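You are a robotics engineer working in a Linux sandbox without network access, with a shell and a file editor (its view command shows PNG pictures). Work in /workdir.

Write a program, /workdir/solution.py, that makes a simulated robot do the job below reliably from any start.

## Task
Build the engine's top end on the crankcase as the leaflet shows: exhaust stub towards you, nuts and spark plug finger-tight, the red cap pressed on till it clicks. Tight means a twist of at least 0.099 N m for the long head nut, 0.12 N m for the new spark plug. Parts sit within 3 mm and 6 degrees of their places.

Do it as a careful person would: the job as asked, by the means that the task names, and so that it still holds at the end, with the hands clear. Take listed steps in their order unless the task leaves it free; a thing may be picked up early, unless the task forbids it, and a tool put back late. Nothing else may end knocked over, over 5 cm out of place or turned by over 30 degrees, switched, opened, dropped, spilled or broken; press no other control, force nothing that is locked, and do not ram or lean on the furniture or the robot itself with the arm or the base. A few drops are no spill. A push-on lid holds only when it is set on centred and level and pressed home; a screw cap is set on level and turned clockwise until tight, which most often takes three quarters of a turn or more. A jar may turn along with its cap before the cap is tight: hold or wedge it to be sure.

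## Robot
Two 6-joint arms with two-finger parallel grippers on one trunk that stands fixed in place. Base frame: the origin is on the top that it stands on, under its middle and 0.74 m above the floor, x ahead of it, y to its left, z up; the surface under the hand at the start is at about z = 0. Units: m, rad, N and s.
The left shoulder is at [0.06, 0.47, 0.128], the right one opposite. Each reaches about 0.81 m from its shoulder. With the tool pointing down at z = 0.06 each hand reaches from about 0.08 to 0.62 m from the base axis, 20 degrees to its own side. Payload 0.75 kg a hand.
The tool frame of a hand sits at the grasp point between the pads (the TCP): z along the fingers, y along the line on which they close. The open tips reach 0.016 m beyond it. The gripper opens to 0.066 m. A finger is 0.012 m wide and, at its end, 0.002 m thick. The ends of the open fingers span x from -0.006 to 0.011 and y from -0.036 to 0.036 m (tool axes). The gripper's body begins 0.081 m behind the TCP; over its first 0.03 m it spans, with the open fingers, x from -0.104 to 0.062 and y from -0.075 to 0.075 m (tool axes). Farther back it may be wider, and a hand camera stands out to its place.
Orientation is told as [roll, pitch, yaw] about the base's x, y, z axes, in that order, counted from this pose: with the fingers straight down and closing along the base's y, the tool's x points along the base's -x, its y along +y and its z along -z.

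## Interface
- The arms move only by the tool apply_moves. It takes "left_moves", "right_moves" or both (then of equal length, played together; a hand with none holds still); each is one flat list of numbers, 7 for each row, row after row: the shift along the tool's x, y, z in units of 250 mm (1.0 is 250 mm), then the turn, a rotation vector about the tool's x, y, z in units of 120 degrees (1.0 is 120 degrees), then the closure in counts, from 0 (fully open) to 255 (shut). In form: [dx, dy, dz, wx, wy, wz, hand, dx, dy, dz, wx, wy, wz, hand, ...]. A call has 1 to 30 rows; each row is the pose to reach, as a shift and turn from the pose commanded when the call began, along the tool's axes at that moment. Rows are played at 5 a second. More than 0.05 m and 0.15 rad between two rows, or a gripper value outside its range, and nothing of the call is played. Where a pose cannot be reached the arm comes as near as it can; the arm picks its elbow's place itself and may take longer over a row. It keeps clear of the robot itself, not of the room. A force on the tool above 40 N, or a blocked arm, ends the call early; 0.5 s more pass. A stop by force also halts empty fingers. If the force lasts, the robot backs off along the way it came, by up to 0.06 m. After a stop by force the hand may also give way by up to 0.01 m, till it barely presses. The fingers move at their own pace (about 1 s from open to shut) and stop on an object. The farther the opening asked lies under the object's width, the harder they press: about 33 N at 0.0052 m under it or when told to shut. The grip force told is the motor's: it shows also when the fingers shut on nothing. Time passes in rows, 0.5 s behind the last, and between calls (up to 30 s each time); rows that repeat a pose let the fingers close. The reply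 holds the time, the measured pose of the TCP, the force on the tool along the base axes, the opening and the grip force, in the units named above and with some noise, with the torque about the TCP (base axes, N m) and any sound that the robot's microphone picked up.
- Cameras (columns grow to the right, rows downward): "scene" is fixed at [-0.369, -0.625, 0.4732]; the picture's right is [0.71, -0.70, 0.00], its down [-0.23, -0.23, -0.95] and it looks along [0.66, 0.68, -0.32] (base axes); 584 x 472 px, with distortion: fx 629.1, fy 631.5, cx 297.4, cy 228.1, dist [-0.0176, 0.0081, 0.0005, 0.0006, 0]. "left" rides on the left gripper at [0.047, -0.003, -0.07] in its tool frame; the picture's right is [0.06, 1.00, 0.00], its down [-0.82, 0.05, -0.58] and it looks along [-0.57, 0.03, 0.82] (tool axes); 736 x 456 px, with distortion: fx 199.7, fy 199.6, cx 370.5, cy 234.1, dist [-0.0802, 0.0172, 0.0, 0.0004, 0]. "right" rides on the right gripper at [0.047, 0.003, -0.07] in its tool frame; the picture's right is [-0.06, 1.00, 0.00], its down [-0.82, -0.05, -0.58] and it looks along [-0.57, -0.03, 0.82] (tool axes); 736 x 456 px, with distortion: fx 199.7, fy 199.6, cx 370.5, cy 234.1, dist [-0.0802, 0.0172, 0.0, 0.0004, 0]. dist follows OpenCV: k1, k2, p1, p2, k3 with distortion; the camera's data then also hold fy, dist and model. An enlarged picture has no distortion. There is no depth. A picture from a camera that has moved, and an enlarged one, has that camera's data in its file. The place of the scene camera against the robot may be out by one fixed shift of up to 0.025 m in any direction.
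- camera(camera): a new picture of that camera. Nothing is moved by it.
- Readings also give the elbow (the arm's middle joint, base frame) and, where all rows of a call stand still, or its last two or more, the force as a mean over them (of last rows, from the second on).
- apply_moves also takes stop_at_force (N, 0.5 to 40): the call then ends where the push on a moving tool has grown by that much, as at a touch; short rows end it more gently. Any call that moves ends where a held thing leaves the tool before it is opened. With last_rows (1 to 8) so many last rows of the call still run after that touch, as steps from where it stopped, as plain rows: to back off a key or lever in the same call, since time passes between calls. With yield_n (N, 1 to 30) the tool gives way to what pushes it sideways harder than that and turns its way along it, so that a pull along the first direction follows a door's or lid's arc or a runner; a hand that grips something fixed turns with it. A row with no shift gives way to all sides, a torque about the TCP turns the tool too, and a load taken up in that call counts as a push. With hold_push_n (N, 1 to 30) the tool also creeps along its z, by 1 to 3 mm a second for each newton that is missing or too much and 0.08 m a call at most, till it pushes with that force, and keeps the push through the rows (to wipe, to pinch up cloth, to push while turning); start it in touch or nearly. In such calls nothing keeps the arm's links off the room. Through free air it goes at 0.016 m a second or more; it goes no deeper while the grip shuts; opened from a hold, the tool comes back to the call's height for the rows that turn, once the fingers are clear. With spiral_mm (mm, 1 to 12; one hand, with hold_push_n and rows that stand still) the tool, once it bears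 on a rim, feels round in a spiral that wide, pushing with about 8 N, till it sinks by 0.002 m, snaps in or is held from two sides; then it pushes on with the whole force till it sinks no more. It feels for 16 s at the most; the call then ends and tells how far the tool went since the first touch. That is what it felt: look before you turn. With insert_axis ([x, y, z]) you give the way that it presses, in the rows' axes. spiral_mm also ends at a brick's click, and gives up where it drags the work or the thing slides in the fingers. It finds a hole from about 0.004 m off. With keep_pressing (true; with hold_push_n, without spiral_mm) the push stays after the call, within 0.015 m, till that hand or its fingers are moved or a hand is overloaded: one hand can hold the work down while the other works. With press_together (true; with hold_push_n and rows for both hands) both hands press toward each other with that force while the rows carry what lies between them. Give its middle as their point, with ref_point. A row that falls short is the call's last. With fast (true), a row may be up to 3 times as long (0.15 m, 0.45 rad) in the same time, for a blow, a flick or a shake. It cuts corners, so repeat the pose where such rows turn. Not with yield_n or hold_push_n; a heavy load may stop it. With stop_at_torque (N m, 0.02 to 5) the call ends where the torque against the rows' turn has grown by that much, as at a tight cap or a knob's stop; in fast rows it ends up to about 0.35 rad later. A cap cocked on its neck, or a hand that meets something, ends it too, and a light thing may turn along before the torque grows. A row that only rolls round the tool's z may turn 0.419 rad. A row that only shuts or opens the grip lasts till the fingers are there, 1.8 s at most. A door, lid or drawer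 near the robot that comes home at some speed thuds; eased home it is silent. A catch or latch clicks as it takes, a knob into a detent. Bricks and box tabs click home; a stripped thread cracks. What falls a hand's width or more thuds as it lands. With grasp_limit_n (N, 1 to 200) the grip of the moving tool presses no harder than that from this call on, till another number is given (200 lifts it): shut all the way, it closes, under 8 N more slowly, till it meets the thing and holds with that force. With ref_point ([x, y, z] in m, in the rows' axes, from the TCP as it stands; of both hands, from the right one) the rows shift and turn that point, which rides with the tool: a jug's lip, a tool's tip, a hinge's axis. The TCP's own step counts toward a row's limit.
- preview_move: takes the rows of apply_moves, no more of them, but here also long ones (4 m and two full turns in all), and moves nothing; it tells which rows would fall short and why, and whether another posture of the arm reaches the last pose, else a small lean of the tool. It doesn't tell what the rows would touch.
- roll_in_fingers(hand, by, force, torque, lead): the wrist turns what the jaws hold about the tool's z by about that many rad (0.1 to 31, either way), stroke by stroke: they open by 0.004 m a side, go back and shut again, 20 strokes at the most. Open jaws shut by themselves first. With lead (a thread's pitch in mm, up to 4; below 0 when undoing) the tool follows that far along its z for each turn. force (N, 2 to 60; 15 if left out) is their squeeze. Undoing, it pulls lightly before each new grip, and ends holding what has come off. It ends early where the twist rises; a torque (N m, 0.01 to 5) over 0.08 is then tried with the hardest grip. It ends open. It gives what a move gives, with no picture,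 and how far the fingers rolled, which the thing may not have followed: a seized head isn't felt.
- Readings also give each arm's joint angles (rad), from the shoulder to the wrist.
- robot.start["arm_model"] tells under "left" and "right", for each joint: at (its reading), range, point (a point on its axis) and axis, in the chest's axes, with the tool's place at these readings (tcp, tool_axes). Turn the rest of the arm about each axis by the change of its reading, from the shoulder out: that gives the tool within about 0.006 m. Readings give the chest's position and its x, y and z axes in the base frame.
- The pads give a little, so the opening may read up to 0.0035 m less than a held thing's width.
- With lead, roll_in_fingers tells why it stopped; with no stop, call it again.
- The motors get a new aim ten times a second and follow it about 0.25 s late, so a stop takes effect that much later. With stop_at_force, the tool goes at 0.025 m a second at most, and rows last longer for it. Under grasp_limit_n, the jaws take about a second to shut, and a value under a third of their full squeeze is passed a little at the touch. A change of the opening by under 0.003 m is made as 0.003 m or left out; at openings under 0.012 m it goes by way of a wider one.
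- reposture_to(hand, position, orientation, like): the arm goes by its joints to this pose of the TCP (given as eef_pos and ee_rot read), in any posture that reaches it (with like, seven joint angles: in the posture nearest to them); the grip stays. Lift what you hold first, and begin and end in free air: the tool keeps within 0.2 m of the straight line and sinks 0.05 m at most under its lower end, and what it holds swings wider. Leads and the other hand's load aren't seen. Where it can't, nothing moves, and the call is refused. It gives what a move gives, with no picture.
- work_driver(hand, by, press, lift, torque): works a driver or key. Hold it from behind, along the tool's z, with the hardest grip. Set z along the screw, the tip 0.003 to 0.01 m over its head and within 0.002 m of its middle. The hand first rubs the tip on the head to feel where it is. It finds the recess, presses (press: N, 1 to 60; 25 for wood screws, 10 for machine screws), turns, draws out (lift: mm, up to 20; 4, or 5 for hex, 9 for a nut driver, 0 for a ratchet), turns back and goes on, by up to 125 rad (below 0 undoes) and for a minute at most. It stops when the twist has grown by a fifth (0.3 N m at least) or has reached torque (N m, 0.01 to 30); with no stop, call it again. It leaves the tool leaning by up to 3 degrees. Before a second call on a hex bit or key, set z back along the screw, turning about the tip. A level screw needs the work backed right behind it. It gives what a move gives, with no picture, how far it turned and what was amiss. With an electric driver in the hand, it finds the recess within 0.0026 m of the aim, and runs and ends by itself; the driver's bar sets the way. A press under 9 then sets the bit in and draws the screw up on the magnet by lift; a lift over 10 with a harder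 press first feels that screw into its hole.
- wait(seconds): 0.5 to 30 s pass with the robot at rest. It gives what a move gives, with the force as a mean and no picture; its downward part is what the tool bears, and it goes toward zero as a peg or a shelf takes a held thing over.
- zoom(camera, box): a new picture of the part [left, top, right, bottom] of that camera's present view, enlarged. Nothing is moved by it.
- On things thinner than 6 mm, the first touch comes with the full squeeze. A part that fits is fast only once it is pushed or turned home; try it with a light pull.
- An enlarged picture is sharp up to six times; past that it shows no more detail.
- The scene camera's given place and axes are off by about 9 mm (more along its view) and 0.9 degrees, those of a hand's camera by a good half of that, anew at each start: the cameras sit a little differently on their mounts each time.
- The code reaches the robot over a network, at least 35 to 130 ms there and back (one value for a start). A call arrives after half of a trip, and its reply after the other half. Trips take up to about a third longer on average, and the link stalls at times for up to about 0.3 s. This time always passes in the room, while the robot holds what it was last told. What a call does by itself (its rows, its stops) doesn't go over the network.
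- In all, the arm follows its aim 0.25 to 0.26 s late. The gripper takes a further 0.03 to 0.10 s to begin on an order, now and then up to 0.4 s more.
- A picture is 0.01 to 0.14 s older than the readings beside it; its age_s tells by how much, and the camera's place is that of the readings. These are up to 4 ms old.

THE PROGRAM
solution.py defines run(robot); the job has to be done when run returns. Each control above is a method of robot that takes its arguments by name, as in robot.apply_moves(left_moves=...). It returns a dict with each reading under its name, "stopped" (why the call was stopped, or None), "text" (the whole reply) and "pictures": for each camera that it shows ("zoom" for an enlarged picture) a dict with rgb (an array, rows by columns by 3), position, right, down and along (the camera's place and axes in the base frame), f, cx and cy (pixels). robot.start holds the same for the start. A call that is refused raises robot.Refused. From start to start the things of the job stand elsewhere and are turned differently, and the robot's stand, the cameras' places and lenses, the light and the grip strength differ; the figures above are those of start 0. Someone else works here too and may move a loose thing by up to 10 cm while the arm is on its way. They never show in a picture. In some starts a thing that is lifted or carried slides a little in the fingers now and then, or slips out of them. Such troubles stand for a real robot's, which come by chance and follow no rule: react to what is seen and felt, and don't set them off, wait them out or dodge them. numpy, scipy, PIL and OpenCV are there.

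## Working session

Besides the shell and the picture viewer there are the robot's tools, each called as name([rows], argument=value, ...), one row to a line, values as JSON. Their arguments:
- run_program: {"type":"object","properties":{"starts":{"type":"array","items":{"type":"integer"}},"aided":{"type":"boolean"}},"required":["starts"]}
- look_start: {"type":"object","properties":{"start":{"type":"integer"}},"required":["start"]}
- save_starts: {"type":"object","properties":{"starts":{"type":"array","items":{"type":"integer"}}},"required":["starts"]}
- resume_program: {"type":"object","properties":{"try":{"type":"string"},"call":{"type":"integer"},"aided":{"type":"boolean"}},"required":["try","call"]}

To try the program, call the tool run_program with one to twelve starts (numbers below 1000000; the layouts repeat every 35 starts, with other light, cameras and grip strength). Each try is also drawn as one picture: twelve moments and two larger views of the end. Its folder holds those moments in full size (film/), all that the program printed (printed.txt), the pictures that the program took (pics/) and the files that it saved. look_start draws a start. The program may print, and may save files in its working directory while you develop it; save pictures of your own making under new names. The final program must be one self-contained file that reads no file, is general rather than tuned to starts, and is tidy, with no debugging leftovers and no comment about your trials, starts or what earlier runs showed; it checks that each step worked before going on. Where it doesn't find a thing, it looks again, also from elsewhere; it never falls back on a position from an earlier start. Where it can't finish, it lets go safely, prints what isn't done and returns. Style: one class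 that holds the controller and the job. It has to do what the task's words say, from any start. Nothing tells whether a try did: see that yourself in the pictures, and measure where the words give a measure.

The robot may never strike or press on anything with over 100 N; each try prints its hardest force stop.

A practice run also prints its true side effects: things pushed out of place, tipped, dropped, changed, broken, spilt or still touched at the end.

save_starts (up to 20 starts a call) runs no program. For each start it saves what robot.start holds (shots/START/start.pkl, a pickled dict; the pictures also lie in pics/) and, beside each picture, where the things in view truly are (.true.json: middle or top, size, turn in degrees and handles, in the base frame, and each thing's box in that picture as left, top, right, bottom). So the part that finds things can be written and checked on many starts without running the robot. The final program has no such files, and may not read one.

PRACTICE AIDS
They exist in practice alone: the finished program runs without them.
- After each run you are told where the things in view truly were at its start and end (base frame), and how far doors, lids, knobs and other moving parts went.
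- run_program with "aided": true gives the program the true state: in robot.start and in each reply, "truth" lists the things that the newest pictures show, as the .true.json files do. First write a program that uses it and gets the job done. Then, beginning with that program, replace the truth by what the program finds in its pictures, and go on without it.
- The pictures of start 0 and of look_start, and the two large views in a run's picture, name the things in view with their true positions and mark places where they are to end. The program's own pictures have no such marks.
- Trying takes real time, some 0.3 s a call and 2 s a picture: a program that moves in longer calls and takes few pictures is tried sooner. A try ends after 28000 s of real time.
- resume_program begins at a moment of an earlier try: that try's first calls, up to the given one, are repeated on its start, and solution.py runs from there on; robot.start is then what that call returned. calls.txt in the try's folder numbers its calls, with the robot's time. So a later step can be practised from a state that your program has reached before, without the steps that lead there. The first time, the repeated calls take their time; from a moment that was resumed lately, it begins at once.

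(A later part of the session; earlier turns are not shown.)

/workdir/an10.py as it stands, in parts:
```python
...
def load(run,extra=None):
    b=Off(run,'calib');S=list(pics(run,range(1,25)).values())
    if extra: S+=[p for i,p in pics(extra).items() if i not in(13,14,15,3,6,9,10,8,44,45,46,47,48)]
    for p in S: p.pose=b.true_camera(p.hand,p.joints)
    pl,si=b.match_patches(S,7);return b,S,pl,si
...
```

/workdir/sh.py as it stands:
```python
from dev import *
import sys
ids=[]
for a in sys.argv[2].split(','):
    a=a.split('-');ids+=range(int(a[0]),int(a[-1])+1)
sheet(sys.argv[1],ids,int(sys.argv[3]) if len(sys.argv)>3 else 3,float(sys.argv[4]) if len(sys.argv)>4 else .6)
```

```bash
cd /workdir; for s in 0 3 14 8; do echo "--- $s"; grep -n "TROUBLE\|stopped\|OUT OF" runs/027_start$s/log.txt | cut -c1-220; done; cat lg.sh
```

```text
--- 0
133:[260 p83] stopped left stopped in row 3 (left hand): the force on the tool passed its limit at 40 N (the readings are from after the stop); the commanded pose is now the measured one
165:[355 p86] TROUBLE the barrel does not go on
179:[387 p93] stopped left stopped in row 3 (left hand): the force on the tool passed its limit at 40 N (the readings are from after the stop); the commanded pose is now the measured one
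237:[522 p116] stopped right stopped in row 9 (right hand): the force on the tool passed its limit at 40 N (the readings are from after the stop); the commanded pose is now the measured one
301:[640 p135] TROUBLE the head does not go on
380:[758 p166] stopped right stopped in row 9 (right hand): the force on the tool passed its limit at 40 N (the readings are from after the stop); the commanded pose is now the measured one
384:[762 p167] TROUBLE the head does not go home
395:[786 p171] stopped right stopped in row 8 (right hand): the force on the tool passed its limit at 40 N (the readings are from after the stop); the commanded pose is now the measured one
399:[790 p172] TROUBLE the head does not go home
544:[1020 p240] TROUBLE no clear way for the right arm
604:[1162 p261] stopped left stopped in row 16 (left hand): the torque grew by the amount asked; the commanded pose is now the measured one
662:[1302 p283] stopped right stopped in row 7 (right hand): the torque grew by the amount asked; the commanded pose is now the measured one
711:[1392 p299] OUT OF REACH [-1.0429  0.6747  0.6264 -0.0205  1.8176  2.8   ]
717:[1399 p302] TROUBLE the nut does not show between the fingers
726:[1422 p306] TROUBLE the nut does not show between the fingers
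735:[1445 p310] TROUBLE the nut does not show between the fingers
747:[1472 p316] TROUBLE the nut is not on the engine
788:[1551 p330] stopped left stopped in row 24 (left hand): the torque grew by the amount asked; the commanded pose is now the measured one
810:[1644 p337] stopped left stopped in row 15 (left hand): the torque grew by the amount asked; the commanded pose is now the measured one
899:[1817 p377] stopped right stopped in row 8 (right hand): the torque grew by the amount asked; the commanded pose is now the measured one
958:[1938 p397] stopped right stopped in row 5 (right hand): the torque grew by the amount asked; the commanded pose is now the measured one
--- 3
277:[508 p140] stopped left stopped in row 10 (left hand): the held thing left the tool; the commanded pose is now the measured one
278:[509 p140] TROUBLE the left arm was stopped on its way
390:[629 p194] TROUBLE no loose head gasket was found
499:[747 p248] TROUBLE no loose head gasket was found
607:[865 p302] TROUBLE no loose head gasket was found
724:[983 p356] TROUBLE no loose head gasket was found
830:[1101 p410] TROUBLE no loose head gasket was found
--- 14
357:[648 p178] TROUBLE no arm gets at the nut
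369:[664 p181] OUT OF REACH [ 1.9391 -0.0358  2.6007 -0.554   1.0853 -0.4706]
370:[666 p181] TROUBLE the right arm was stopped on its way
430:[811 p202] stopped left stopped in row 9 (left hand): the torque grew by the amount asked; the commanded pose is now the measured one
489:[946 p224] stopped right stopped in row 8 (right hand): the torque grew by the amount asked; the commanded pose is now the measured one
507:[969 p229] OUT OF REACH [ 1.9476 -0.0259  2.5958 -0.5603  1.0925 -0.456 ]
508:[971 p229] TROUBLE the right arm was stopped on its way
520:[985 p232] OUT OF REACH [ 2.02    0.0902  2.5554 -0.5958  1.1743 -0.3473]
521:[987 p232] TROUBLE the right arm was stopped on its way
533:[1001 p235] OUT OF REACH [ 2.0156  0.0878  2.5554 -0.5928  1.1734 -0.3591]
534:[1003 p235] TROUBLE the right arm was stopped on its way
546:[1016 p238] OUT OF REACH [ 2.0143  0.09    2.5603 -0.5985  1.1639 -0.3555]
547:[1018 p238] TROUBLE the right arm was stopped on its way
559:[1031 p241] OUT OF REACH [ 2.0136  0.0898  2.5607 -0.599   1.1644 -0.3537]
560:[1033 p241] TROUBLE the right arm was stopped on its way
572:[1047 p244] OUT OF REACH [ 2.0098  0.0889  2.5611 -0.5954  1.1652 -0.3571]
573:[1049 p244] TROUBLE the right arm was stopped on its way
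--- 8
131:[241 p74] stopped left stopped in row 9 (left hand): the held thing left the tool; the commanded pose is now the measured one
132:[242 p74] TROUBLE the left arm was stopped on its way
246:[339 p115] TROUBLE the fingers missed the base gasket
255:[358 p119] TROUBLE the fingers missed the base gasket
264:[375 p123] TROUBLE the fingers missed the base gasket
273:[393 p127] TROUBLE the fingers missed the base gasket
334:[452 p150] TROUBLE the fingers missed the base gasket
#!/bin/bash
# lg.sh RUN FROMSTEP [TOSTEP] [exclude regex]
awk -v a="$2" -v b="${3:-99}" '/==== STEP/{for(i=1;i<=NF;i++) if($i=="STEP") k=$(i+1)} k!="" && k>=a && k<=b' /workdir/runs/$1/log.txt | grep -vE "found|CHECKPOINT|${4:-settled}" | sed -E 's/ +/ /g; s/\[ /[/g; s/ \]/]/g' | cut -c1-${W:-150}
```

View /workdir/runs/027_start0/film.png

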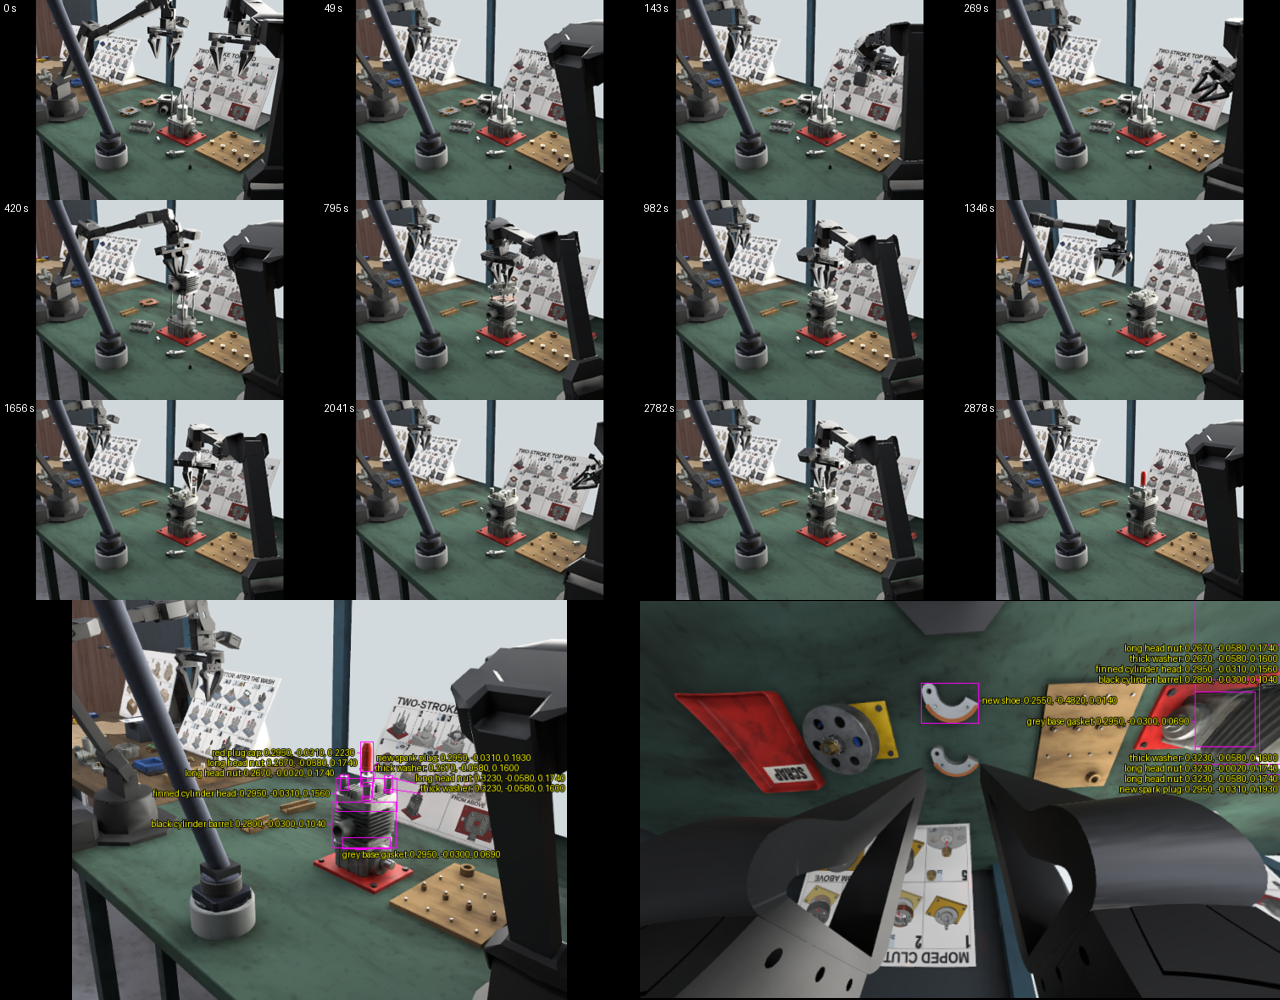

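```bash
cd /workdir; sed -n 255,282p runs/027_start3/log.txt | cut -c1-200; echo; sed -n 118,136p runs/027_start8/log.txt | cut -c1-200; sed -n 232,275p runs/027_start8/log.txt | cut -c1-200; grep -n "left the tool" -B3 -A3 runs/027_start3/calls_full.txt runs/027_start8/calls_full.txt | cut -c1-330
```

```text
[461 p131] look dowel [0.81, 0.74, 0.75, 0.19] [ 0.7 -0.1  0.2 13.6 11.8  0.1]
[462 p132] studs 0.65 [ 0.6 -0.5  2.1 -0.8 -0.8 -0.1]
[467 p132]   settled 3 [-0.4 -0.1 -1.7  6.3  1.7  4.5]
[468 p133] look dowel [0.83, 0.73, 0.77, 0.2] [ 0.7 -0.1  0.2 17.7 13.  -0. ]
[469 p134] studs 0.66 [-0.3  0.6 -1.4  0.1  0.4 -1.9]
[473 p134]   settled 4 [ 0.6 -0.1  0.7 -0.2 -0.3 -1.4]
[474 p134] lowered [-0.3 -0.7 -1.2] [9.7, -19.3, 6.9]
[478 p134] press home dowel right 3.0 -0.97
[482 p135] studs 0.58 [-0.8 -0.4  0.7  1.4  0.2 -4. ]
[484 p135]   settled 1 [-0.2  0.3 -0.2  0.7  2.6 -0.9]
[486 p135]   pressed 18 [-0.8 -1.1 -0.1] [0.8, 1.1, 22.9] 
[490 p136] look dowel [0.77, 0.42] [ 0.5 -0.3 -1.   1.2  3.5  0. ]
[490 p136] over seat dowel True 0.0
[491 p136] ==== STEP 6 head gasket
[495 p137] examine head gasket [0.84] True [0.3893 0.3812 0.0162]
[495 p137] plan head gasket left 2.15 72 [-0.22  0.22  1.99 -0.01  0.92 -2.15] [-1.07  0.43  1.2  -0.    1.5   2.04]
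[498 p138] look head gasket [0.84] [ 0.6 -1.3 -0.4  0.   0.   1.8]
[500 p139] look head gasket [0.84] [-0.  -0.2  0.2  0.   0.  -1.4]
[500 p139]   settled 0 [0.1 0.9 0.1 1.3 3.8 1.8]
[503 p139]   settled 2 [ 0.6 -0.   0.4 -3.7 -0.2 -3.2]
[504 p140] look head gasket [0.84] [-0.8  0.2  0.1  0.   0.  -2.4]
[505 p140] closed 0.0156 [-0.3  0.1 -0.6 -1.   3.6  5.6]
[508 p140] stopped left stopped in row 10 (left hand): the held thing left the tool; the commanded pose is now the measured one
[509 p140] TROUBLE the left arm was stopped on its way
[553 p158] board 0.83 0.55 [ 0.3433 -0.1743 -0.0011] 0.67693794
[553 p158] head 0.52 0.49 [ 0.1584 -0.021  -0.002 ] 0.122641936
[553 p158]   found cap 1 1.3 0.86 False [ 0.5055 -0.1748  0.01  ]
[553 p158]   found cap 0 0.57 0.33 False [ 0.3348 -0.0338  0.017 ]

[215 p69]   settled 2 [-0.  -0.4 -0.5 -4.3 -1.4 -2. ]
[217 p69]   pressed 32 [0.6 0.  1.2] [1.9, 5.8, 32.3] 
[221 p70] look dowel [0.67, 0.63] [-0.6  0.   1.8  0.8 -5.5 -0. ]
[221 p70] over seat dowel True 2.8
[222 p70] ==== STEP 2 base gasket
[226 p71] examine base gasket [0.83] True [0.1497 0.3325 0.0169]
[226 p71] plan base gasket left 2.45 60 [-0.86 -0.32  2.63 -0.05  0.84 -2.17] [-1.14  0.36  1.38 -0.05  1.41  2.  ]
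[229 p72] look base gasket [0.81] [-0.9 -0.4 -0.5  0.   0.  -0. ]
[231 p73] look base gasket [0.83] [ 0.2 -0.3  0.4  0.   0.   0.1]
[232 p73]   settled 1 [ 0.2 -0.4  2.1 -1.5  1.5  1.2]
[237 p73]   settled 4 [-0.4  0.8 -0.5  0.8  3.5  1.1]
[238 p74] look base gasket [0.83] [-0.  -0.2  0.3  0.   0.   0.1]
[239 p74] closed 0.0156 [-0.5  0.6  0.1 -3.6  0.1 -1.3]
[241 p74] stopped left stopped in row 9 (left hand): the held thing left the tool; the commanded pose is now the measured one
[242 p74] TROUBLE the left arm was stopped on its way
[286 p92] board 0.83 0.53 [ 0.2937 -0.1757 -0.0006] 0.6748997
[286 p92] stub [(0.32, 0.73), (0.26, 0.24), (0.31, 0.07), (0.25, 0.24)]
[286 p92] barrel 0.72 0.32 [0.3363 0.2259 0.0009] 0.0607024
[286 p92] head 0.45 0.49 [0.0576 0.1943 0.0018] 0.11712015
[326 p111]   found dowel -1 0.54 0.3 True [-0.056  0.413  0.007]
[326 p111]   found dowel -2 0.51 0.37 False [ 0.4011 -0.2498  0.0059]
[326 p111]   found dowel -3 0.5 0.39 False [ 0.2966 -0.4727  0.0052]
[326 p111]   found dowel -4 0.47 0.3 False [-0.054  0.412  0.005]
[326 p111]   found dowel -5 0.4 0.23 True [ 0.2997 -0.4664  0.0069]
[326 p111]   found dowel -6 0.33 0.21 True [ 0.3321 -0.3145  0.007 ]
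[329 p112] examine base gasket [0.36] True [0.1847 0.3095 0.0182]
[329 p112] plan base gasket left 2.06 52 [-0.77 -0.23  2.54 -0.05  0.84  0.32] [-1.13  0.36  1.37 -0.05  1.42 -1.13]
[332 p113] look base gasket [0.26] [ 0.  -1.7  0.1  0.   0.  -4.4]
[334 p114] look base gasket [0.29] [ 0.3  0.3 -0.1  0.   0.  -0.2]
[334 p114]   settled 0 [ 0.2 -0.6  0.2 -2.8  0.2  5.8]
[336 p114]   settled 1 [-0.1 -0.5 -0.4 -2.2  1.  -1.3]
[337 p115] look base gasket [0.3] [ 0.3 -0.7 -0.1  0.   0.  -0.4]
[338 p115] closed 0.0 [-1.1 -0.3  0.5  1.9 -1.5  1.7]
[339 p115] TROUBLE the fingers missed the base gasket
[346 p116] examine base gasket [0.35] True [0.1847 0.3079 0.0183]
[346 p116] plan base gasket left 2.32 60 [-0.77 -0.22  2.54 -0.05  0.84  0.31] [-1.13  0.36  1.37 -0.05  1.42 -1.13]
[349 p117] look base gasket [0.27] [ 0.1  0.3  0.1  0.   0.  -3.8]
[351 p118] look base gasket [0.29] [ 0.5 -0.1 -0.1  0.   0.  -3.8]
[351 p118]   settled 0 [ 0.5 -0.8  0.5  0.9  0.7  2. ]
[355 p118]   settled 3 [-0.6  0.4  0.3  8.   0.9 -3.9]
[356 p119] look base gasket [0.3] [-0.2  0.3 -0.2  0.   0.   3.4]
[357 p119] closed 0.0 [ 1.1 -0.3 -0.  -2.9  7.5  0.5]
[358 p119] TROUBLE the fingers missed the base gasket
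[365 p120] examine base gasket [0.36] True [0.1848 0.3088 0.0183]
[365 p120] plan base gasket left 2.16 56 [-0.77 -0.22  2.54 -0.05  0.84  0.32] [-1.13  0.36  1.37 -0.05  1.42 -1.13]
[368 p121] look base gasket [0.26] [ -0.4  -1.2   0.    0.    0.  -15.2]
[370 p122] look base gasket [0.29] [ 0.8 -0.  -0.1  0.   0.   9.8]
[370 p122]   settled 0 [ 0.3 -0.   0.3 -4.3 -6.8  7.9]
[372 p122]   settled 1 [-0.3 -0.1 -0.  -2.3 -4.5  0.7]
[373 p123] look base gasket [0.3] [0.  0.2 0.  0.  0.  0.6]
[374 p123] closed 0.0 [ 0.2 -0.2  0.1 -2.9 -4.2 -1.2]
[375 p123] TROUBLE the fingers missed the base gasket
[382 p124] examine base gasket [0.34] True [0.1844 0.3078 0.0188]
[382 p124] plan base gasket left 2.32 60 [-1.05 -0.26  2.57 -0.05  0.84  0.03] [-1.14  0.36  1.38 -0.05  1.41  2.  ]
[385 p125] look base gasket [0.33] [0.5 0.4 0.1 0.  0.  1.6]
[387 p126] look base gasket [0.36] [ 0.6 -0.1  0.2  0.   0.   8.5]
[388 p126]   settled 1 [ 0.1 -0.3  1.4  7.9  4.2 -0.1]
[390 p126]   settled 1 [ 0.2 -0.  -0.3 -0.1 -1.9  2.4]
[391 p127] look base gasket [0.37] [-0.  -0.3 -0.2  0.   0.   2.9]
[392 p127] closed 0.0 [-0.3  0.   0.4 -1.7 -1.  -5.3]
[393 p127] TROUBLE the fingers missed the base gasket
[400 p128] examine base gasket [0.11] True [0.1848 0.3083 0.0187]
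[437 p146] board 0.81 0.51 [ 0.2928 -0.1757 -0.0007] 0.67691404
runs/027_start3/calls_full.txt-365-505 apply_moves {} 684.5 []
runs/027_start3/calls_full.txt-366-506 apply_moves {} 687.1 []
runs/027_start3/calls_full.txt-367-507 apply_moves {} 694.2 []
runs/027_start3/calls_full.txt:368:508 apply_moves {} 697.3 ['heard: thud', 'stopped in row 10 (left hand): the held thing left the tool; the commanded pose is now the measured one']
runs/027_start3/calls_full.txt-369-509 reposture_to {'hand': 'left', 'position': [0.26352642324375886, 0.0767699875448592, 0.22980448250671878], 'orientation': [0.04360400881971338, 0.014987171270588906, -3.10785565701953], 'like': [1.0907895376750048, 0.25900731817225675, 0.0, 1.2217815341447125, 0.005312880230686648, 1.6150032
runs/027_start3/calls_full.txt-370-510 reposture_to {'hand': 'left', 'position': [0.2630944430418744, 0.07654740648848958, 0.22980276602214042], 'orientation': [0.042744336600020194, 0.016784066475650894, -3.10968954083047], 'like': [1.0927895376750048, 0.25900731817225675, 0.0, 1.2217815341447125, 0.0033128802306866476, 1.61500
runs/027_start3/calls_full.txt-371-511 apply_moves {} 699.8 []
--
runs/027_start8/calls_full.txt-164-237 reposture_to {'hand': 'left', 'position': [0.17659625441141008, 0.32058229663424936, 0.034172645796955003], 'orientation': [0.009050369308576167, 0.03647265007680378, 1.3402954615113305], 'like': [0.8716023964078398, -0.326720964577798, 0.0, 2.6154771033013486, 0.04657950602149837, 0.838812
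runs/027_start8/calls_full.txt-165-239 apply_moves {} 357.4 []
runs/027_start8/calls_full.txt-166-240 apply_moves {} 360.0 []
runs/027_start8/calls_full.txt:167:241 apply_moves {} 363.2 ['heard: thud', 'stopped in row 9 (left hand): the held thing left the tool; the commanded pose is now the measured one']
runs/027_start8/calls_full.txt-168-242 reposture_to {'hand': 'left', 'position': [0.1974404145023616, 0.2715814780609121, 0.18708281259361287], 'orientation': [-0.03361948316412028, 0.030494706509531788, 0.28538397685330347], 'like': [0.9316595341353907, -0.39522555856746744, 0.0, 2.10344415109412, 0.04075071729802718, 1.4125094
runs/027_start8/calls_full.txt-169-243 reposture_to {'hand': 'left', 'position': [0.1977559122318118, 0.2718186361456922, 0.1870672632056536], 'orientation': [-0.03293263784371342, 0.02863632262163507, 0.28513030046995314], 'like': [0.9316595341353907, -0.39522555856746744, 0.0, 2.10344415109412, 0.038750717298027176, 1.41250944
runs/027_start8/calls_full.txt-170-244 apply_moves {} 365.7 []
```

```bash
cd /workdir; cat src/f_chart.py
```

```text
    # ---- finding the things ----

    @staticmethod
    def unblocked(picture, blockers):
        """A mask of the pixels that show neither the fingers nor anything high of the blockers."""
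        mask = np.ones(picture.rgb.shape[:2], np.uint8)
        clouds = [carry(finger.pose, FINGER_BALLS[:, :3]) for finger in picture.fingers]
        for cloud in clouds + [carry(item.pose, solid) for item in blockers for solid in item.shape.solids]:
            ahead = cloud[unit(cloud - picture.pose[:3, 3]) @ picture.pose[:3, 2] > 0.2]
            if len(ahead) > 2 and cloud[:, 2].max() > 9.5 * MM:
                cv2.fillConvexPoly(mask, cv2.convexHull(project(picture, ahead).astype(np.int32)), 0)
        return cv2.erode(mask, np.ones((3, 3), np.uint8))

    def chart(self, pictures, cell, height, blockers=()):
        """The bench from above: the cells' places, the logarithm of their colour over the bench's, and their edges' run."""
        x, y = np.meshgrid(np.arange(*BENCH_AREA[:2], cell), np.arange(*BENCH_AREA[2:], cell), indexing="ij")
        grid = np.stack([x, y, np.full(x.shape, height)], -1).astype(np.float32)
        total, weights = np.zeros(grid.shape, np.float32), np.full(x.shape, 1e-7, np.float32)
        for picture in pictures:
            clear = self.unblocked(picture, blockers)
            level = np.log(picture.rgb.astype(np.float32) + 6)
            bench = self.bench_mask(picture) & (clear > 0)
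            if bench.sum() < 500:
                continue
            part = np.s_[:, slice(*np.searchsorted(y[0], picture.pose[1, 3] + np.array([-0.3, 0.3])))]
            rays = grid[part] - picture.pose[:3, 3].astype(np.float32)
            distance = np.linalg.norm(rays, axis=-1)
            pixels = project(picture, grid[part])
            weight = sample(clear, pixels) * (rays @ picture.pose[:3, 2] > 0.4 * distance)
            weight = cv2.erode(weight.astype(np.float32), np.ones((3, 3))) * (rays[..., 2] / distance) ** 16 * (0.3 / distance) ** 2
            total[part] += sample(level - np.median(level[bench][::7], 0), pixels) * weight[..., None]
            weights[part] += weight
        colours, seen = total / weights[..., None], cv2.erode(np.float32(weights > 1e-4), np.ones((3, 3)))
        smooth = cv2.GaussianBlur(colours, (0, 0), 0.7)
        doubled = ((np.gradient(smooth, axis=0) + 1j * np.gradient(smooth, axis=1)) ** 2).sum(-1) * seen
        doubled /= np.abs(doubled) + 0.02
        return Record(grid=grid, cell=cell, colours=colours, seen=seen,
                      edges=cv2.GaussianBlur(np.float32(np.stack([doubled.real, doubled.imag], -1)), (0, 0), 0.7))

    @staticmethod
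    def best_views(pictures, point, count):
        """The pictures that show a point most nearly from above."""
        def merit(picture):
            eye, pixel = picture.pose[:3, 3], project(picture, point)
            if (pixel < 25).any() or (pixel > picture.size - 25).any() or unit(point - eye) @ picture.pose[:3, 2] < 0.4:
                return 0.0
            covered = any(hidden_by(finger, eye, point[None], 5 * MM)[0] for finger in picture.fingers)
            return 0.0 if covered else unit(eye - point)[2] ** 3 * picture.fx / np.linalg.norm(eye - point)
        return [picture for picture in sorted(pictures, key=merit, reverse=True)[:count] if merit(picture) > 0]

    @staticmethod
    def matches(chart, field, stencil, yaws, count, apart):
        """The places and turns at which a stencil (a function of the turn) best matches a field of the chart."""
        best, best_yaw = np.full(field.shape[:2], -1.0, np.float32), np.zeros(field.shape[:2])
        for yaw in yaws:
            template = stencil(yaw)
            half = len(template) // 2
            match = cv2.matchTemplate(cv2.copyMakeBorder(field, *[half] * 4, cv2.BORDER_CONSTANT), template, cv2.TM_CCORR)
            best_yaw[match > best] = yaw
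            best = np.maximum(best, match)
        found = []
        for _ in range(count):
            i, j = np.unravel_index(best.argmax(), best.shape)
            found.append((best[i, j], chart.grid[i, j, :2].astype(float), best_yaw[i, j]))
            cv2.circle(best, (int(j), int(i)), int(apart / chart.cell), -1.0, -1)
        return found

    def outline_matches(self, kind, chart, count):
        """Where a large thing's edges best match those of the chart."""
        height, depth, alike = LARGE[kind]
        edges = SHAPES[kind].edges
        edges = edges[(np.abs(edges[:, 2] / MM - height) < depth + 0.1) & (edges[:, 6] == 0)]
        half = int(np.linalg.norm(edges[:, :2], axis=1).max() / chart.cell) + 2

        def stencil(yaw):
            rows, columns = np.rint(edges[:, :3] @ about_z(yaw).T / chart.cell).astype(int).T[:2] + half
            across = 2 * (np.arctan2(edges[:, 4], edges[:, 3]) + yaw) + np.pi
            template = np.zeros((2 * half + 1, 2 * half + 1, 2), np.float32)
            np.add.at(template, (rows, columns), np.c_[np.cos(across), np.sin(across)] / len(edges))
            return template

        return self.matches(chart, chart.edges, stencil, np.arange(0, 2 * np.pi / alike, min(0.07, 2.0 / half)), count, 0.04)

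    @staticmethod
    def draw(canvas, item, corner, cell, value, solids=slice(None)):
        """Paints a thing, as seen from above, on a chart's field."""
        for solid in item.shape.solids[solids]:
            spots = (carry(item.pose, solid)[:, 1::-1] - corner[1::-1]) / cell
            cv2.fillConvexPoly(canvas, cv2.convexHull(np.rint(spots * 16).astype(np.int32)), value, shift=4)
        return canvas

    def patch_matches(self, kind, lying, chart, field, count):
        """Where a small thing's outline is best filled by a field of the chart, with nothing round it."""
        half = int((SHAPES[kind].radius + 5 * MM) / chart.cell)

        def stencil(yaw):
            item = thing(kind, frame(axes=about_z(yaw) @ about_y(lying * np.pi / 2)) @ frame(-SHAPES[kind].middle))
            inside = self.draw(np.zeros((2 * half + 1,) * 2, np.float32), item, np.full(2, -half * chart.cell), chart.cell, 1.0)
            around = cv2.dilate(inside, np.ones((7, 7))) - cv2.dilate(inside, np.ones((3, 3)))
            return inside / inside.sum() - around / around.sum()

        yaws = np.arange(0, np.pi * (1 + (kind == "plug")), np.pi / 18) if lying else [0.0]
        return self.matches(chart, field, stencil, yaws, count, 0.014)

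    def ground(self, points):
        """The height of the bench, the crankcase's plate or the board under the points."""
        heights = np.zeros(len(points))
        for item in self.things:
            if item.kind in ("crankcase", "board"):
                extent = item.shape.solids[0].max(0)
                heights[(np.abs(carry(inverse(item.pose), points)[:, :2]) < extent[:2]).all(1)] = extent[2]
        return heights

    def resting(self, kind, place, yaw, lying=False, roll=0.0):
        """A small thing as it comes to rest with its middle over a place."""
        edges, options = SHAPES[kind].edges, []
        for pitch in np.radians(np.arange(-30, 31, 2) if lying else [0]):
            pose = frame([*place, 0], about_z(yaw) @ about_y(lying * np.pi / 2 + pitch) @ about_z(roll)) @ frame(-SHAPES[kind].middle)
            points = carry(pose, edges[:, :3])
            lift = (self.ground(points) - points[:, 2] + lying * np.abs(edges[:, 6])).max()
            weight = carry(pose, SHAPES[kind].middle * (0.75 if kind == "plug" else 1))[2]
            options.append((lift + weight + 4 * MM * abs(pitch), shifted(pose, lift * UP)))
        return thing(kind, min(options, key=lambda option: option[0])[1])

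    @staticmethod
    def play_of(item, shift):
        """How far a resting thing may be off, given how far its place may be."""
        if is_upright(item):
            return freedom([shift, shift, min(shift, 1)], [0, 0, 0 if item.kind in ("dowel", "washer", "cap") else 1.5 * shift])
        axis = item.pose[:3, 2]
        level = unit(np.cross(UP, axis))
        leaning = 1 + 2 * (abs(axis[2]) > 0.05)
        return freedom([shift, shift, min(shift, 1)], [2 * leaning * (item.kind in ("nut", "plug")), leaning, 2 * shift],
                       np.c_[axis, level, np.cross(axis, level)])

    def best_fit(self, rivals, pictures, shift=3):
        """Of several guesses at a thing, the one that the pictures bear out best."""
        views = self.best_views(pictures, middle_of(rivals[0]), 3)
        for item in rivals:
            others = [other for other in self.things if np.linalg.norm(middle_of(other) - middle_of(item)) < other.shape.radius + 0.1]
            item.support = self.fit(item, views, self.play_of(item, shift), 2 * shift * MM, others) if views else 0.3
        return max(rivals, key=lambda item: item.support)

    def find_fixtures(self, pictures):
        """Finds the crankcase and the leaflet, which stay where they are."""
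        self.things = self.things[:3]
        for kind in ("leaflet", "crankcase"):
            _, place, yaw = self.outline_matches(kind, self.chart(pictures, 2 * MM, LARGE[kind][0] * MM), 1)[0]
            self.things.append(thing(kind, frame([*place, 0], about_z(yaw + np.pi * (np.cos(yaw) < 0))), fixed=True))
        self.engine = self.things[-1]
        support = self.fit(self.engine, self.best_views(pictures, middle_of(self.engine), 6), freedom([3, 3, 0], [0, 0, 3]), 6 * MM)
        self.note("engine", support, self.engine.pose[:3, 3], self.engine.pose[1, 0])
        if support < 0.3:
            raise Trouble("the crankcase was not found")

    def is_taken(self, item):
        """Whether a thing would lie in another one."""
        middle = middle_of(item)
        return any(distance_to(other, middle[None])[0] < (-3 * MM if other.kind == "board" else 3 * MM) for other in self.things)

    def stub_likeness(self, barrel, pictures):
        """How much the place of the exhaust stub has the colour of the barrel's top."""
        stub = carry(barrel.pose, np.array([(x, y, 45) for x in (-52, -58, -64) for y in (-6, 0, 6)]) * MM)
        top = carry(barrel.pose, np.c_[circle(30), np.full(75, 70)] * MM)
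        likeness = [0.0]
        for picture in self.best_views(pictures, stub[4], 4):
            shown = ~hidden_by(thing("barrel", barrel.pose @ frame(axes=about_z(np.pi))), picture.pose[:3, 3], stub)
            if shown.any():
                tints = [self.tint(sample(picture.rgb, project(picture, points)[None]))[0] for points in (stub[shown], top)]
                likeness += [*np.exp(-np.sum((tints[0] - np.median(tints[1], 0)) ** 2, -1) / 0.15 ** 2)]
        return np.mean(likeness)

    def find_large(self, kind, pictures):
        feet = (15 * MM, 0) if "gasket" in kind else (0,)
        chart = self.chart(pictures, 2 * MM, LARGE[kind][0] * MM + feet[0], self.things)
        for match, place, yaw in self.outline_matches(kind, chart, 3):
            yaws = yaw + np.arange(0, 2 * np.pi, {"board": np.pi, "barrel": np.pi / 2}.get(kind, 2 * np.pi))
            rivals = [thing(kind, frame([*place, foot], about_z(turned))) for turned in yaws for foot in feet]
            if match < 0.3 or self.is_taken(rivals[0]):
                continue
            item = self.best_fit(rivals, pictures)
            if kind == "barrel":
                self.note("stub", [(round(rival.support, 2), round(self.stub_likeness(rival, pictures), 2)) for rival in rivals])
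                item = max(rivals, key=lambda rival: rival.support + 0.3 * self.stub_likeness(rival, pictures))
            red, _, blue = chart.colours[self.draw(0 * chart.seen, item, chart.grid[0, 0], chart.cell, 1.0) > 0].mean(0)
            self.note(kind, round(match, 2), round(item.support, 2), item.pose[:3, 3], red - blue)
            if item.support > 0.25 and ("gasket" not in kind or (red - blue > 0.45) == (kind == "head gasket")):
                self.things.append(item)
                if item.pose[2, 3] > 8 * MM:
                    holders = [thing("holder", item.pose @ frame(-15 * MM * UP, about_z(yaw))) for yaw in (0, np.pi / 2)]
                    self.things.append(self.best_fit(holders, pictures, 1))
                return

    def oddness(self, chart):
        """How much each cell's colour differs from that of the bench, board or plate round it."""
        levels = self.ground(chart.grid.reshape(-1, 3)).reshape(chart.seen.shape)
        odd = np.zeros(chart.colours.shape, np.float32)
        for level in np.unique(levels):
            inner = (cv2.erode(np.uint8(levels == level), np.ones((3, 3) if level else (7, 7), np.uint8)) * chart.seen) > 0
            if inner.any():
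                usual = np.median(chart.colours[inner], 0)
                plain = np.float32(inner & ((chart.colours - usual).std(-1) < 0.08))[..., None]
                local = cv2.blur((chart.colours - usual) * plain, (25, 25)) / (cv2.blur(plain, (25, 25))[..., None] + 0.02)
                odd[inner] = (chart.colours - usual - local)[inner]
        return odd

    def covered(self, chart):
        """The chart's cells that are unseen or show a thing already found."""
        known = 1 - chart.seen
        for item in self.things:
            self.draw(known, item, chart.grid[0, 0], chart.cell, 1.0, slice(item.kind in ("crankcase", "board"), None))
        return cv2.dilate(known, np.ones((3, 3))) > 0

    def find_foreign(self, chart, odd):
        """Takes whatever else is large for an obstacle, and for a tall one where it stands as far back as the leaflet."""
        marked = np.uint8(((odd.std(-1) > 0.07) | (odd.mean(-1) > 0.5)) & (odd.mean(-1) > -0.4) & ~self.covered(chart))
        marked = cv2.morphologyEx(cv2.morphologyEx(marked, cv2.MORPH_CLOSE, np.ones((3, 3))), cv2.MORPH_OPEN, np.ones((9, 9)))
        count, labels = cv2.connectedComponents(marked)
        for label in range(1, count):
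            cells = np.ascontiguousarray(chart.grid[labels == label][:, :2] / MM, np.float32)
            outline = cv2.convexHull(cells)[:, 0]
            if 1400 < len(cells) > 0.5 * cv2.contourArea(outline):
                self.things.append(thing("foreign", frame(), shape([prism(outline, 0, 200 if cells[:, 0].min() > 450 else 30)])))

    @staticmethod
    def without_streaks(field):
        """A field less all in it that is longer than a dowel."""
        streaks = []
        for angle in BEARINGS[:12]:
            reach = np.rint(12 * np.array([np.cos(angle), np.sin(angle)])).astype(int)
            streaks.append(cv2.morphologyEx(field, cv2.MORPH_OPEN, cv2.line(np.zeros((25, 25), np.uint8), 12 - reach, 12 + reach, 1)))
        return field - np.max(streaks, 0)

    def stances(self, kind, place, yaw, lying):
        """The ways in which a small thing may rest at a place, along a line or upright."""
        if not lying:
            return [self.resting(kind, place, yaw + turned) for turned in (0, np.pi / 6)[:1 + (kind in ("nut", "plug"))]]
        return [self.resting(kind, place, yaw + turned, True, np.pi / 2) for turned in (0, np.pi)[:1 + (kind in ("plug", "cap"))]]

    def find_small(self, kind, count, pictures, chart, odd):
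        """Adds the likeliest things of a kind to the known ones, and keeps the next likeliest as spares."""
        tint = chart.colours[..., ::2] - chart.colours[..., 1:2]
        if kind == "dowel":
            field = self.without_streaks(np.maximum(-odd.mean(-1), 0)) / 0.55
        elif kind in ("nut", "plug"):
            field = 1.5 - np.linalg.norm(tint - STEEL_TINT, axis=-1) / 0.14
        else:
            field = 2 * tint[..., 0] - 1.6 if kind == "cap" else odd.std(-1) / 0.12
        field = np.float32(np.where(self.covered(chart), 0.1 if kind == "dowel" else 0.3, np.clip(field, 0, 1)))
        guesses = [(0.5, [thing(kind, board.pose @ frame(np.array([*peg, 19]) * MM))])
                   for board in self.things if board.kind == "board" and kind == "washer" for peg in PEGS]
        for lying in (False, True)[:1 + (kind != "washer")]:
            guesses += [(match, self.stances(kind, place, yaw, lying))
                        for match, place, yaw in self.patch_matches(kind, lying, chart, field, count + 4) if match > 0.2]
        found = []
        for match, rivals in guesses:
            found.append(self.best_fit(rivals, pictures))
            found[-1].merit = found[-1].support + 0.5 * match - 0.15 * (is_upright(found[-1]) and kind in ("plug", "cap"))
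        for item in sorted(found, key=lambda item: -item.merit):
            if not self.is_taken(item):
                (self.things if count > 0 else self.spares).append(item)
                self.note("  found", kind, count, round(item.merit, 2), round(item.support, 2), is_upright(item), middle_of(item))
                count -= 1

    def hover_over(self, place, hands=None):
        """Brings a camera as nearly over a place as one can get; tells whose it is."""
        place = np.array(place[:2], float)
        for hand in hands or sorted(SIDE, key=lambda hand: -SIDE[hand] * place[1]):
            for back in np.arange(0, 0.16, 0.03):
                station, options = place + back * unit([0.25, 0.2 * SIDE[hand]] - place), []
                for height in (0.31, 0.35):
                    for azimuth in np.arange(0, 2 * np.pi, np.pi / 8):
                        axes = about_z(azimuth) @ about_y(0.87) @ POINT_DOWN
                        q = self.reach(hand, frame([*station, height] - axes @ self.arms[hand].mount[:3, 3], axes))
                        if q is not None and self.gaps(hand, q, FULL_OPENING).min() > 2.5 * TRAVEL_GAP:
                            options.append((np.abs(q - self.told_joints(hand)).sum() + 50 * height, q))
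                if options:
                    self.set_opening(hand, FULL_OPENING)
                    self.travel(hand, min(options, key=lambda option: option[0])[1])
                    return hand
        raise Trouble("no camera gets over a place on the bench")

    def look_down(self, hand):
        """An enlarged picture of the bench round the place under a camera."""
        view = self.view(hand)
        corner = np.clip(project(view, view.pose[:3, 3] - UP) - view.size * [0.25, 0.29], 0, view.size / 2)
        return self.picture(hand, [*corner, *(corner + view.size / 2)])

    def inspect_bench(self, shift=(0, 0)):
        return [self.look_down(self.hover_over(np.add(shift, (x, y)), [hand]))
                for hand, rows in (("left", (0.49, 0.33, 0.17)), ("right", (-0.33, -0.16, 0.01)))
                for k, y in enumerate(rows) for x in (0.12, 0.29, 0.46)[::(-1) ** k]]

    def take_stock(self, pictures=None):
        """Finds all loose things anew."""
        pictures = pictures or self.inspect_bench(self.dice.uniform(-0.04, 0.04, 2))
        self.things, self.spares = [item for item in self.things if item.fixed], []
        wanted = {kind: count - sum(item.kind == kind for item in self.things) for kind, count in STOCK.items()}
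        for kind in STOCK:
            if wanted[kind] and kind in LARGE:
                self.find_large(kind, pictures)
        chart = self.chart(pictures, 1 * MM, 9 * MM, [item for item in self.things if item.kind != "board"])
        odd = self.oddness(chart)
        self.find_foreign(chart, odd)
        for kind in STOCK:
            if wanted[kind] and kind not in LARGE:
                self.find_small(kind, wanted[kind], pictures, chart, odd)

    def forget(self, item):
        self.things = [other for other in self.things if other is not item]

    def examine(self, item):
        """A thing as a close look from above shows it, or None where it is not there."""
        place = middle_of(item)
        hand = self.hover_over(place)
        picture = self.close_up(hand, carry(item.pose, item.shape.points), 12 * MM)
        self.forget(item)
        rivals = [item]
        if item.kind in RODS and item.kind != "washer":
            yaw = np.arctan2(item.pose[1, 2], item.pose[0, 2])
            rivals += self.stances(item.kind, place[:2], yaw, False)
            for turned in np.arange(0, np.pi, np.pi / 6) if item.kind == "dowel" else [0] * (not is_upright(item)):
                rivals += self.stances(item.kind, place[:2], yaw + turned, True)
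            if item.kind in ("nut", "plug"):
                rivals += [thing(item.kind, pose) for pose in turned_about(item.pose, 18)[1:3]]
        best = self.best_fit(rivals, [picture], 2)
        self.note("examine", item.kind, [round(rival.support, 2) for rival in rivals], is_upright(best), middle_of(best))
        self.show(picture, [best])
        if best.support < 0.3:
            return None
        self.things.append(best)
        return best

    def locate(self, kind):
        """A loose thing of a kind, seen just now from close by."""
        for attempt in range(4):
            if attempt:
                self.take_stock()
            loose = sorted((item for item in self.things if item.kind == kind and not item.fixed), key=lambda item: -item.merit)
            for item in loose + [item for item in self.spares if item.kind == kind][:3] if attempt else loose[:1]:
                found = self.examine(item)
                if found is not None:
                    return found
        raise Trouble(f"no loose {kind} was found")
```

```bash
cd /workdir; grep -l "left the tool" runs/*/calls_full.txt; grep -n "left the tool" -B12 runs/02[2-6]*/log.txt | grep -v settled | cut -c1-170 | tail -20; cat > an44.py <<'EOF'
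import sys,pickle,numpy as np
run,h,a,b=sys.argv[1],sys.argv[2],int(sys.argv[3]),int(sys.argv[4])
C=pickle.load(open(f'runs/{run}/calls.pkl','rb'))
for c in C:
    if a<=c['n']<=b and 't' in c['reply']:
        r=c['reply'];print(c['n'],c['name'],len(c['args'].get(h+'_moves',[]))//7,r['t'],r[h+'_eef_pos'],r[h+'_ee_rot'],r[h+'_opening'],r[h+'_finger_force'],r[h+'_ft_force'],r.get('heard'))
EOF
python an44.py 027_start3 left 503 511; python an44.py 027_start8 left 237 244; ls runs/027_start3 runs/027_start3/film
```

```text
runs/022_start0/calls_full.txt
runs/024_start1/calls_full.txt
runs/027_start3/calls_full.txt
runs/027_start8/calls_full.txt
runs/022_start0/log.txt-112-[221 373s cpu47 p67]   pressed 20 [ 4.  11.3 -7.5] [-4.5, 6.3, -1.2] None
runs/022_start0/log.txt-113-[224 377s cpu47 p68] look dowel 0.39 [ 0.   0.1 -1.5  0.   0.   0. ]
runs/022_start0/log.txt-114-[224 377s cpu47 p68] dowel -0.007474570950259579 [0.0494 0.0792 0.4848]
runs/022_start0/log.txt:116:[227 383s cpu47 p68] stopped left stopped in row 9 (left hand): the held thing left the tool; the commanded pose is now the measured one
runs/022_start0/log.txt-117-[227 383s cpu47 p68]   pressed 27 [  3.9  19.8 -13.1] [-5.2, 5.7, -2.1] None
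runs/022_start0/log.txt-118-[230 387s cpu47 p69] look dowel 0.49 [ 0.8 -0.2 -1.3  0.   0.   0. ]
runs/022_start0/log.txt-119-[230 387s cpu47 p69] dowel -0.013080403433484128 [ 0.7876 -0.199   0.6818]
runs/022_start0/log.txt:121:[233 392s cpu47 p69] stopped left stopped in row 8 (left hand): the held thing left the tool; the commanded pose is now the measured one
--
runs/024_start1/log.txt-125-[225 p77] look base gasket [0.37] [-0.2  0.1 -2.6  0.2 -6.1 -5.6]
runs/024_start1/log.txt-126-[225 p77] over seat base gasket True -0.6
runs/024_start1/log.txt-127-[225 p77] CHECKPOINT s2 call 225
runs/024_start1/log.txt-128-[225 p77] ==== STEP 3 ('barrel', (0, 0, 70), 0)
runs/024_start1/log.txt-129-[228 p78] examine barrel [0.52] True [0.3768 0.2528 0.0361]
runs/024_start1/log.txt-130-[228 p78] plan barrel left 0.51 82 [-0.6   0.3   1.7   0.02  1.15  0.97] [-1.    0.3   1.46  0.02  1.39 -0.97]
runs/024_start1/log.txt-131-[231 p79] look barrel [0.5] [ 0.1 -0.6  0.1  0.   0.   2.2]
runs/024_start1/log.txt-132-[233 p80] look barrel [0.51] [ 0.1 -0.1 -0.1  0.   0.   0.7]
runs/024_start1/log.txt-135-[239 p81] look barrel [0.49] [ 0.3  0.2 -0.4  0.   0.  -1.4]
runs/024_start1/log.txt-136-[240 p81] closed 0.0202 [ 0.2  0.2  0.5 -1.5 -2.1 -0.9]
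runs/024_start1/log.txt:137:[241 p81] stopped left stopped in row 10 (left hand): the held thing left the tool; the commanded pose is now the measured one
503 reposture_to 0 683.4 [0.4171, 0.3866, 0.0291] [-0.008, 0.007, 1.935] 0.0276 0.1 [4.0, -0.8, -4.4] None
505 apply_moves 1 684.5 [0.4159, 0.387, 0.0293] [-0.004, 0.004, 1.935] 0.0156 33.1 [-2.7, 0.6, -0.2] None
506 apply_moves 10 687.1 [0.4143, 0.3865, 0.1048] [-0.008, 0.007, 1.936] 0.0156 32.5 [0.1, 0.4, -10.0] None
507 apply_moves 30 694.2 [0.3239, 0.1163, 0.2644] [0.023, -0.016, -2.154] 0.0156 33.4 [-10.1, 15.8, -11.9] None
508 apply_moves 10 697.3 [0.2638, 0.0751, 0.2156] [0.014, 0.0, -3.107] 0.0 25.5 [-5.8, 11.4, -7.2] thud
509 reposture_to 0 698.1 [0.2642, 0.0753, 0.2157] [0.012, 0.002, -3.107] 0.0 26.1 [3.7, -8.8, 3.9] None
510 reposture_to 0 698.8 [0.2642, 0.0753, 0.2158] [0.012, 0.002, -3.107] 0.0 25.2 [5.0, -9.1, 2.2] None
511 apply_moves 1 699.8 [0.2647, 0.0753, 0.216] [0.012, 0.005, -3.107] 0.01 0.1 [4.6, -10.1, 3.5] None
237 reposture_to 0 356.3 [0.1729, 0.3254, 0.0304] [0.023, 0.023, 1.339] 0.0279 0.0 [-4.4, 6.5, -1.9] None
239 apply_moves 1 357.4 [0.1736, 0.3247, 0.0307] [0.024, 0.026, 1.339] 0.0156 27.9 [-5.0, 3.5, 0.7] None
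240 apply_moves 10 360.0 [0.173, 0.3245, 0.1013] [0.028, 0.032, 1.328] 0.0156 27.6 [0.5, -0.9, -10.3] None
241 apply_moves 30 363.2 [0.1964, 0.2718, 0.1835] [-0.019, 0.037, 0.286] 0.0 22.2 [-0.4, 0.4, -1.6] thud
242 reposture_to 0 364.0 [0.1967, 0.272, 0.1835] [-0.017, 0.035, 0.286] 0.0 21.8 [3.5, -1.4, 1.7] None
243 reposture_to 0 364.8 [0.1967, 0.2721, 0.1835] [-0.017, 0.035, 0.286] 0.0 22.4 [1.1, -1.6, 0.5] None
244 apply_moves 1 365.7 [0.1969, 0.2724, 0.1832] [-0.017, 0.033, 0.286] 0.0099 0.1 [1.7, -3.2, 1.9] None
runs/027_start3:
calls.pkl
calls.txt
calls_full.txt
film
film.png
log.txt
o
p
pics
printed.txt
solution.py

runs/027_start3/film:
00_0s.png
01_40s.png
02_89s.png
03_144s.png
04_257s.png
05_355s.png
06_544s.png
07_760s.png
08_971s.png
09_1142s.png
10_1405s.png
11_1500s.png
```

```bash
cd /workdir; python sh.py 027_start8 74,112,114,115 2 0.8; cp v/a.png v/b.png; python sh.py 027_start3 140,142,143,144,152,153 3 0.6
```

```text
(no output)
```

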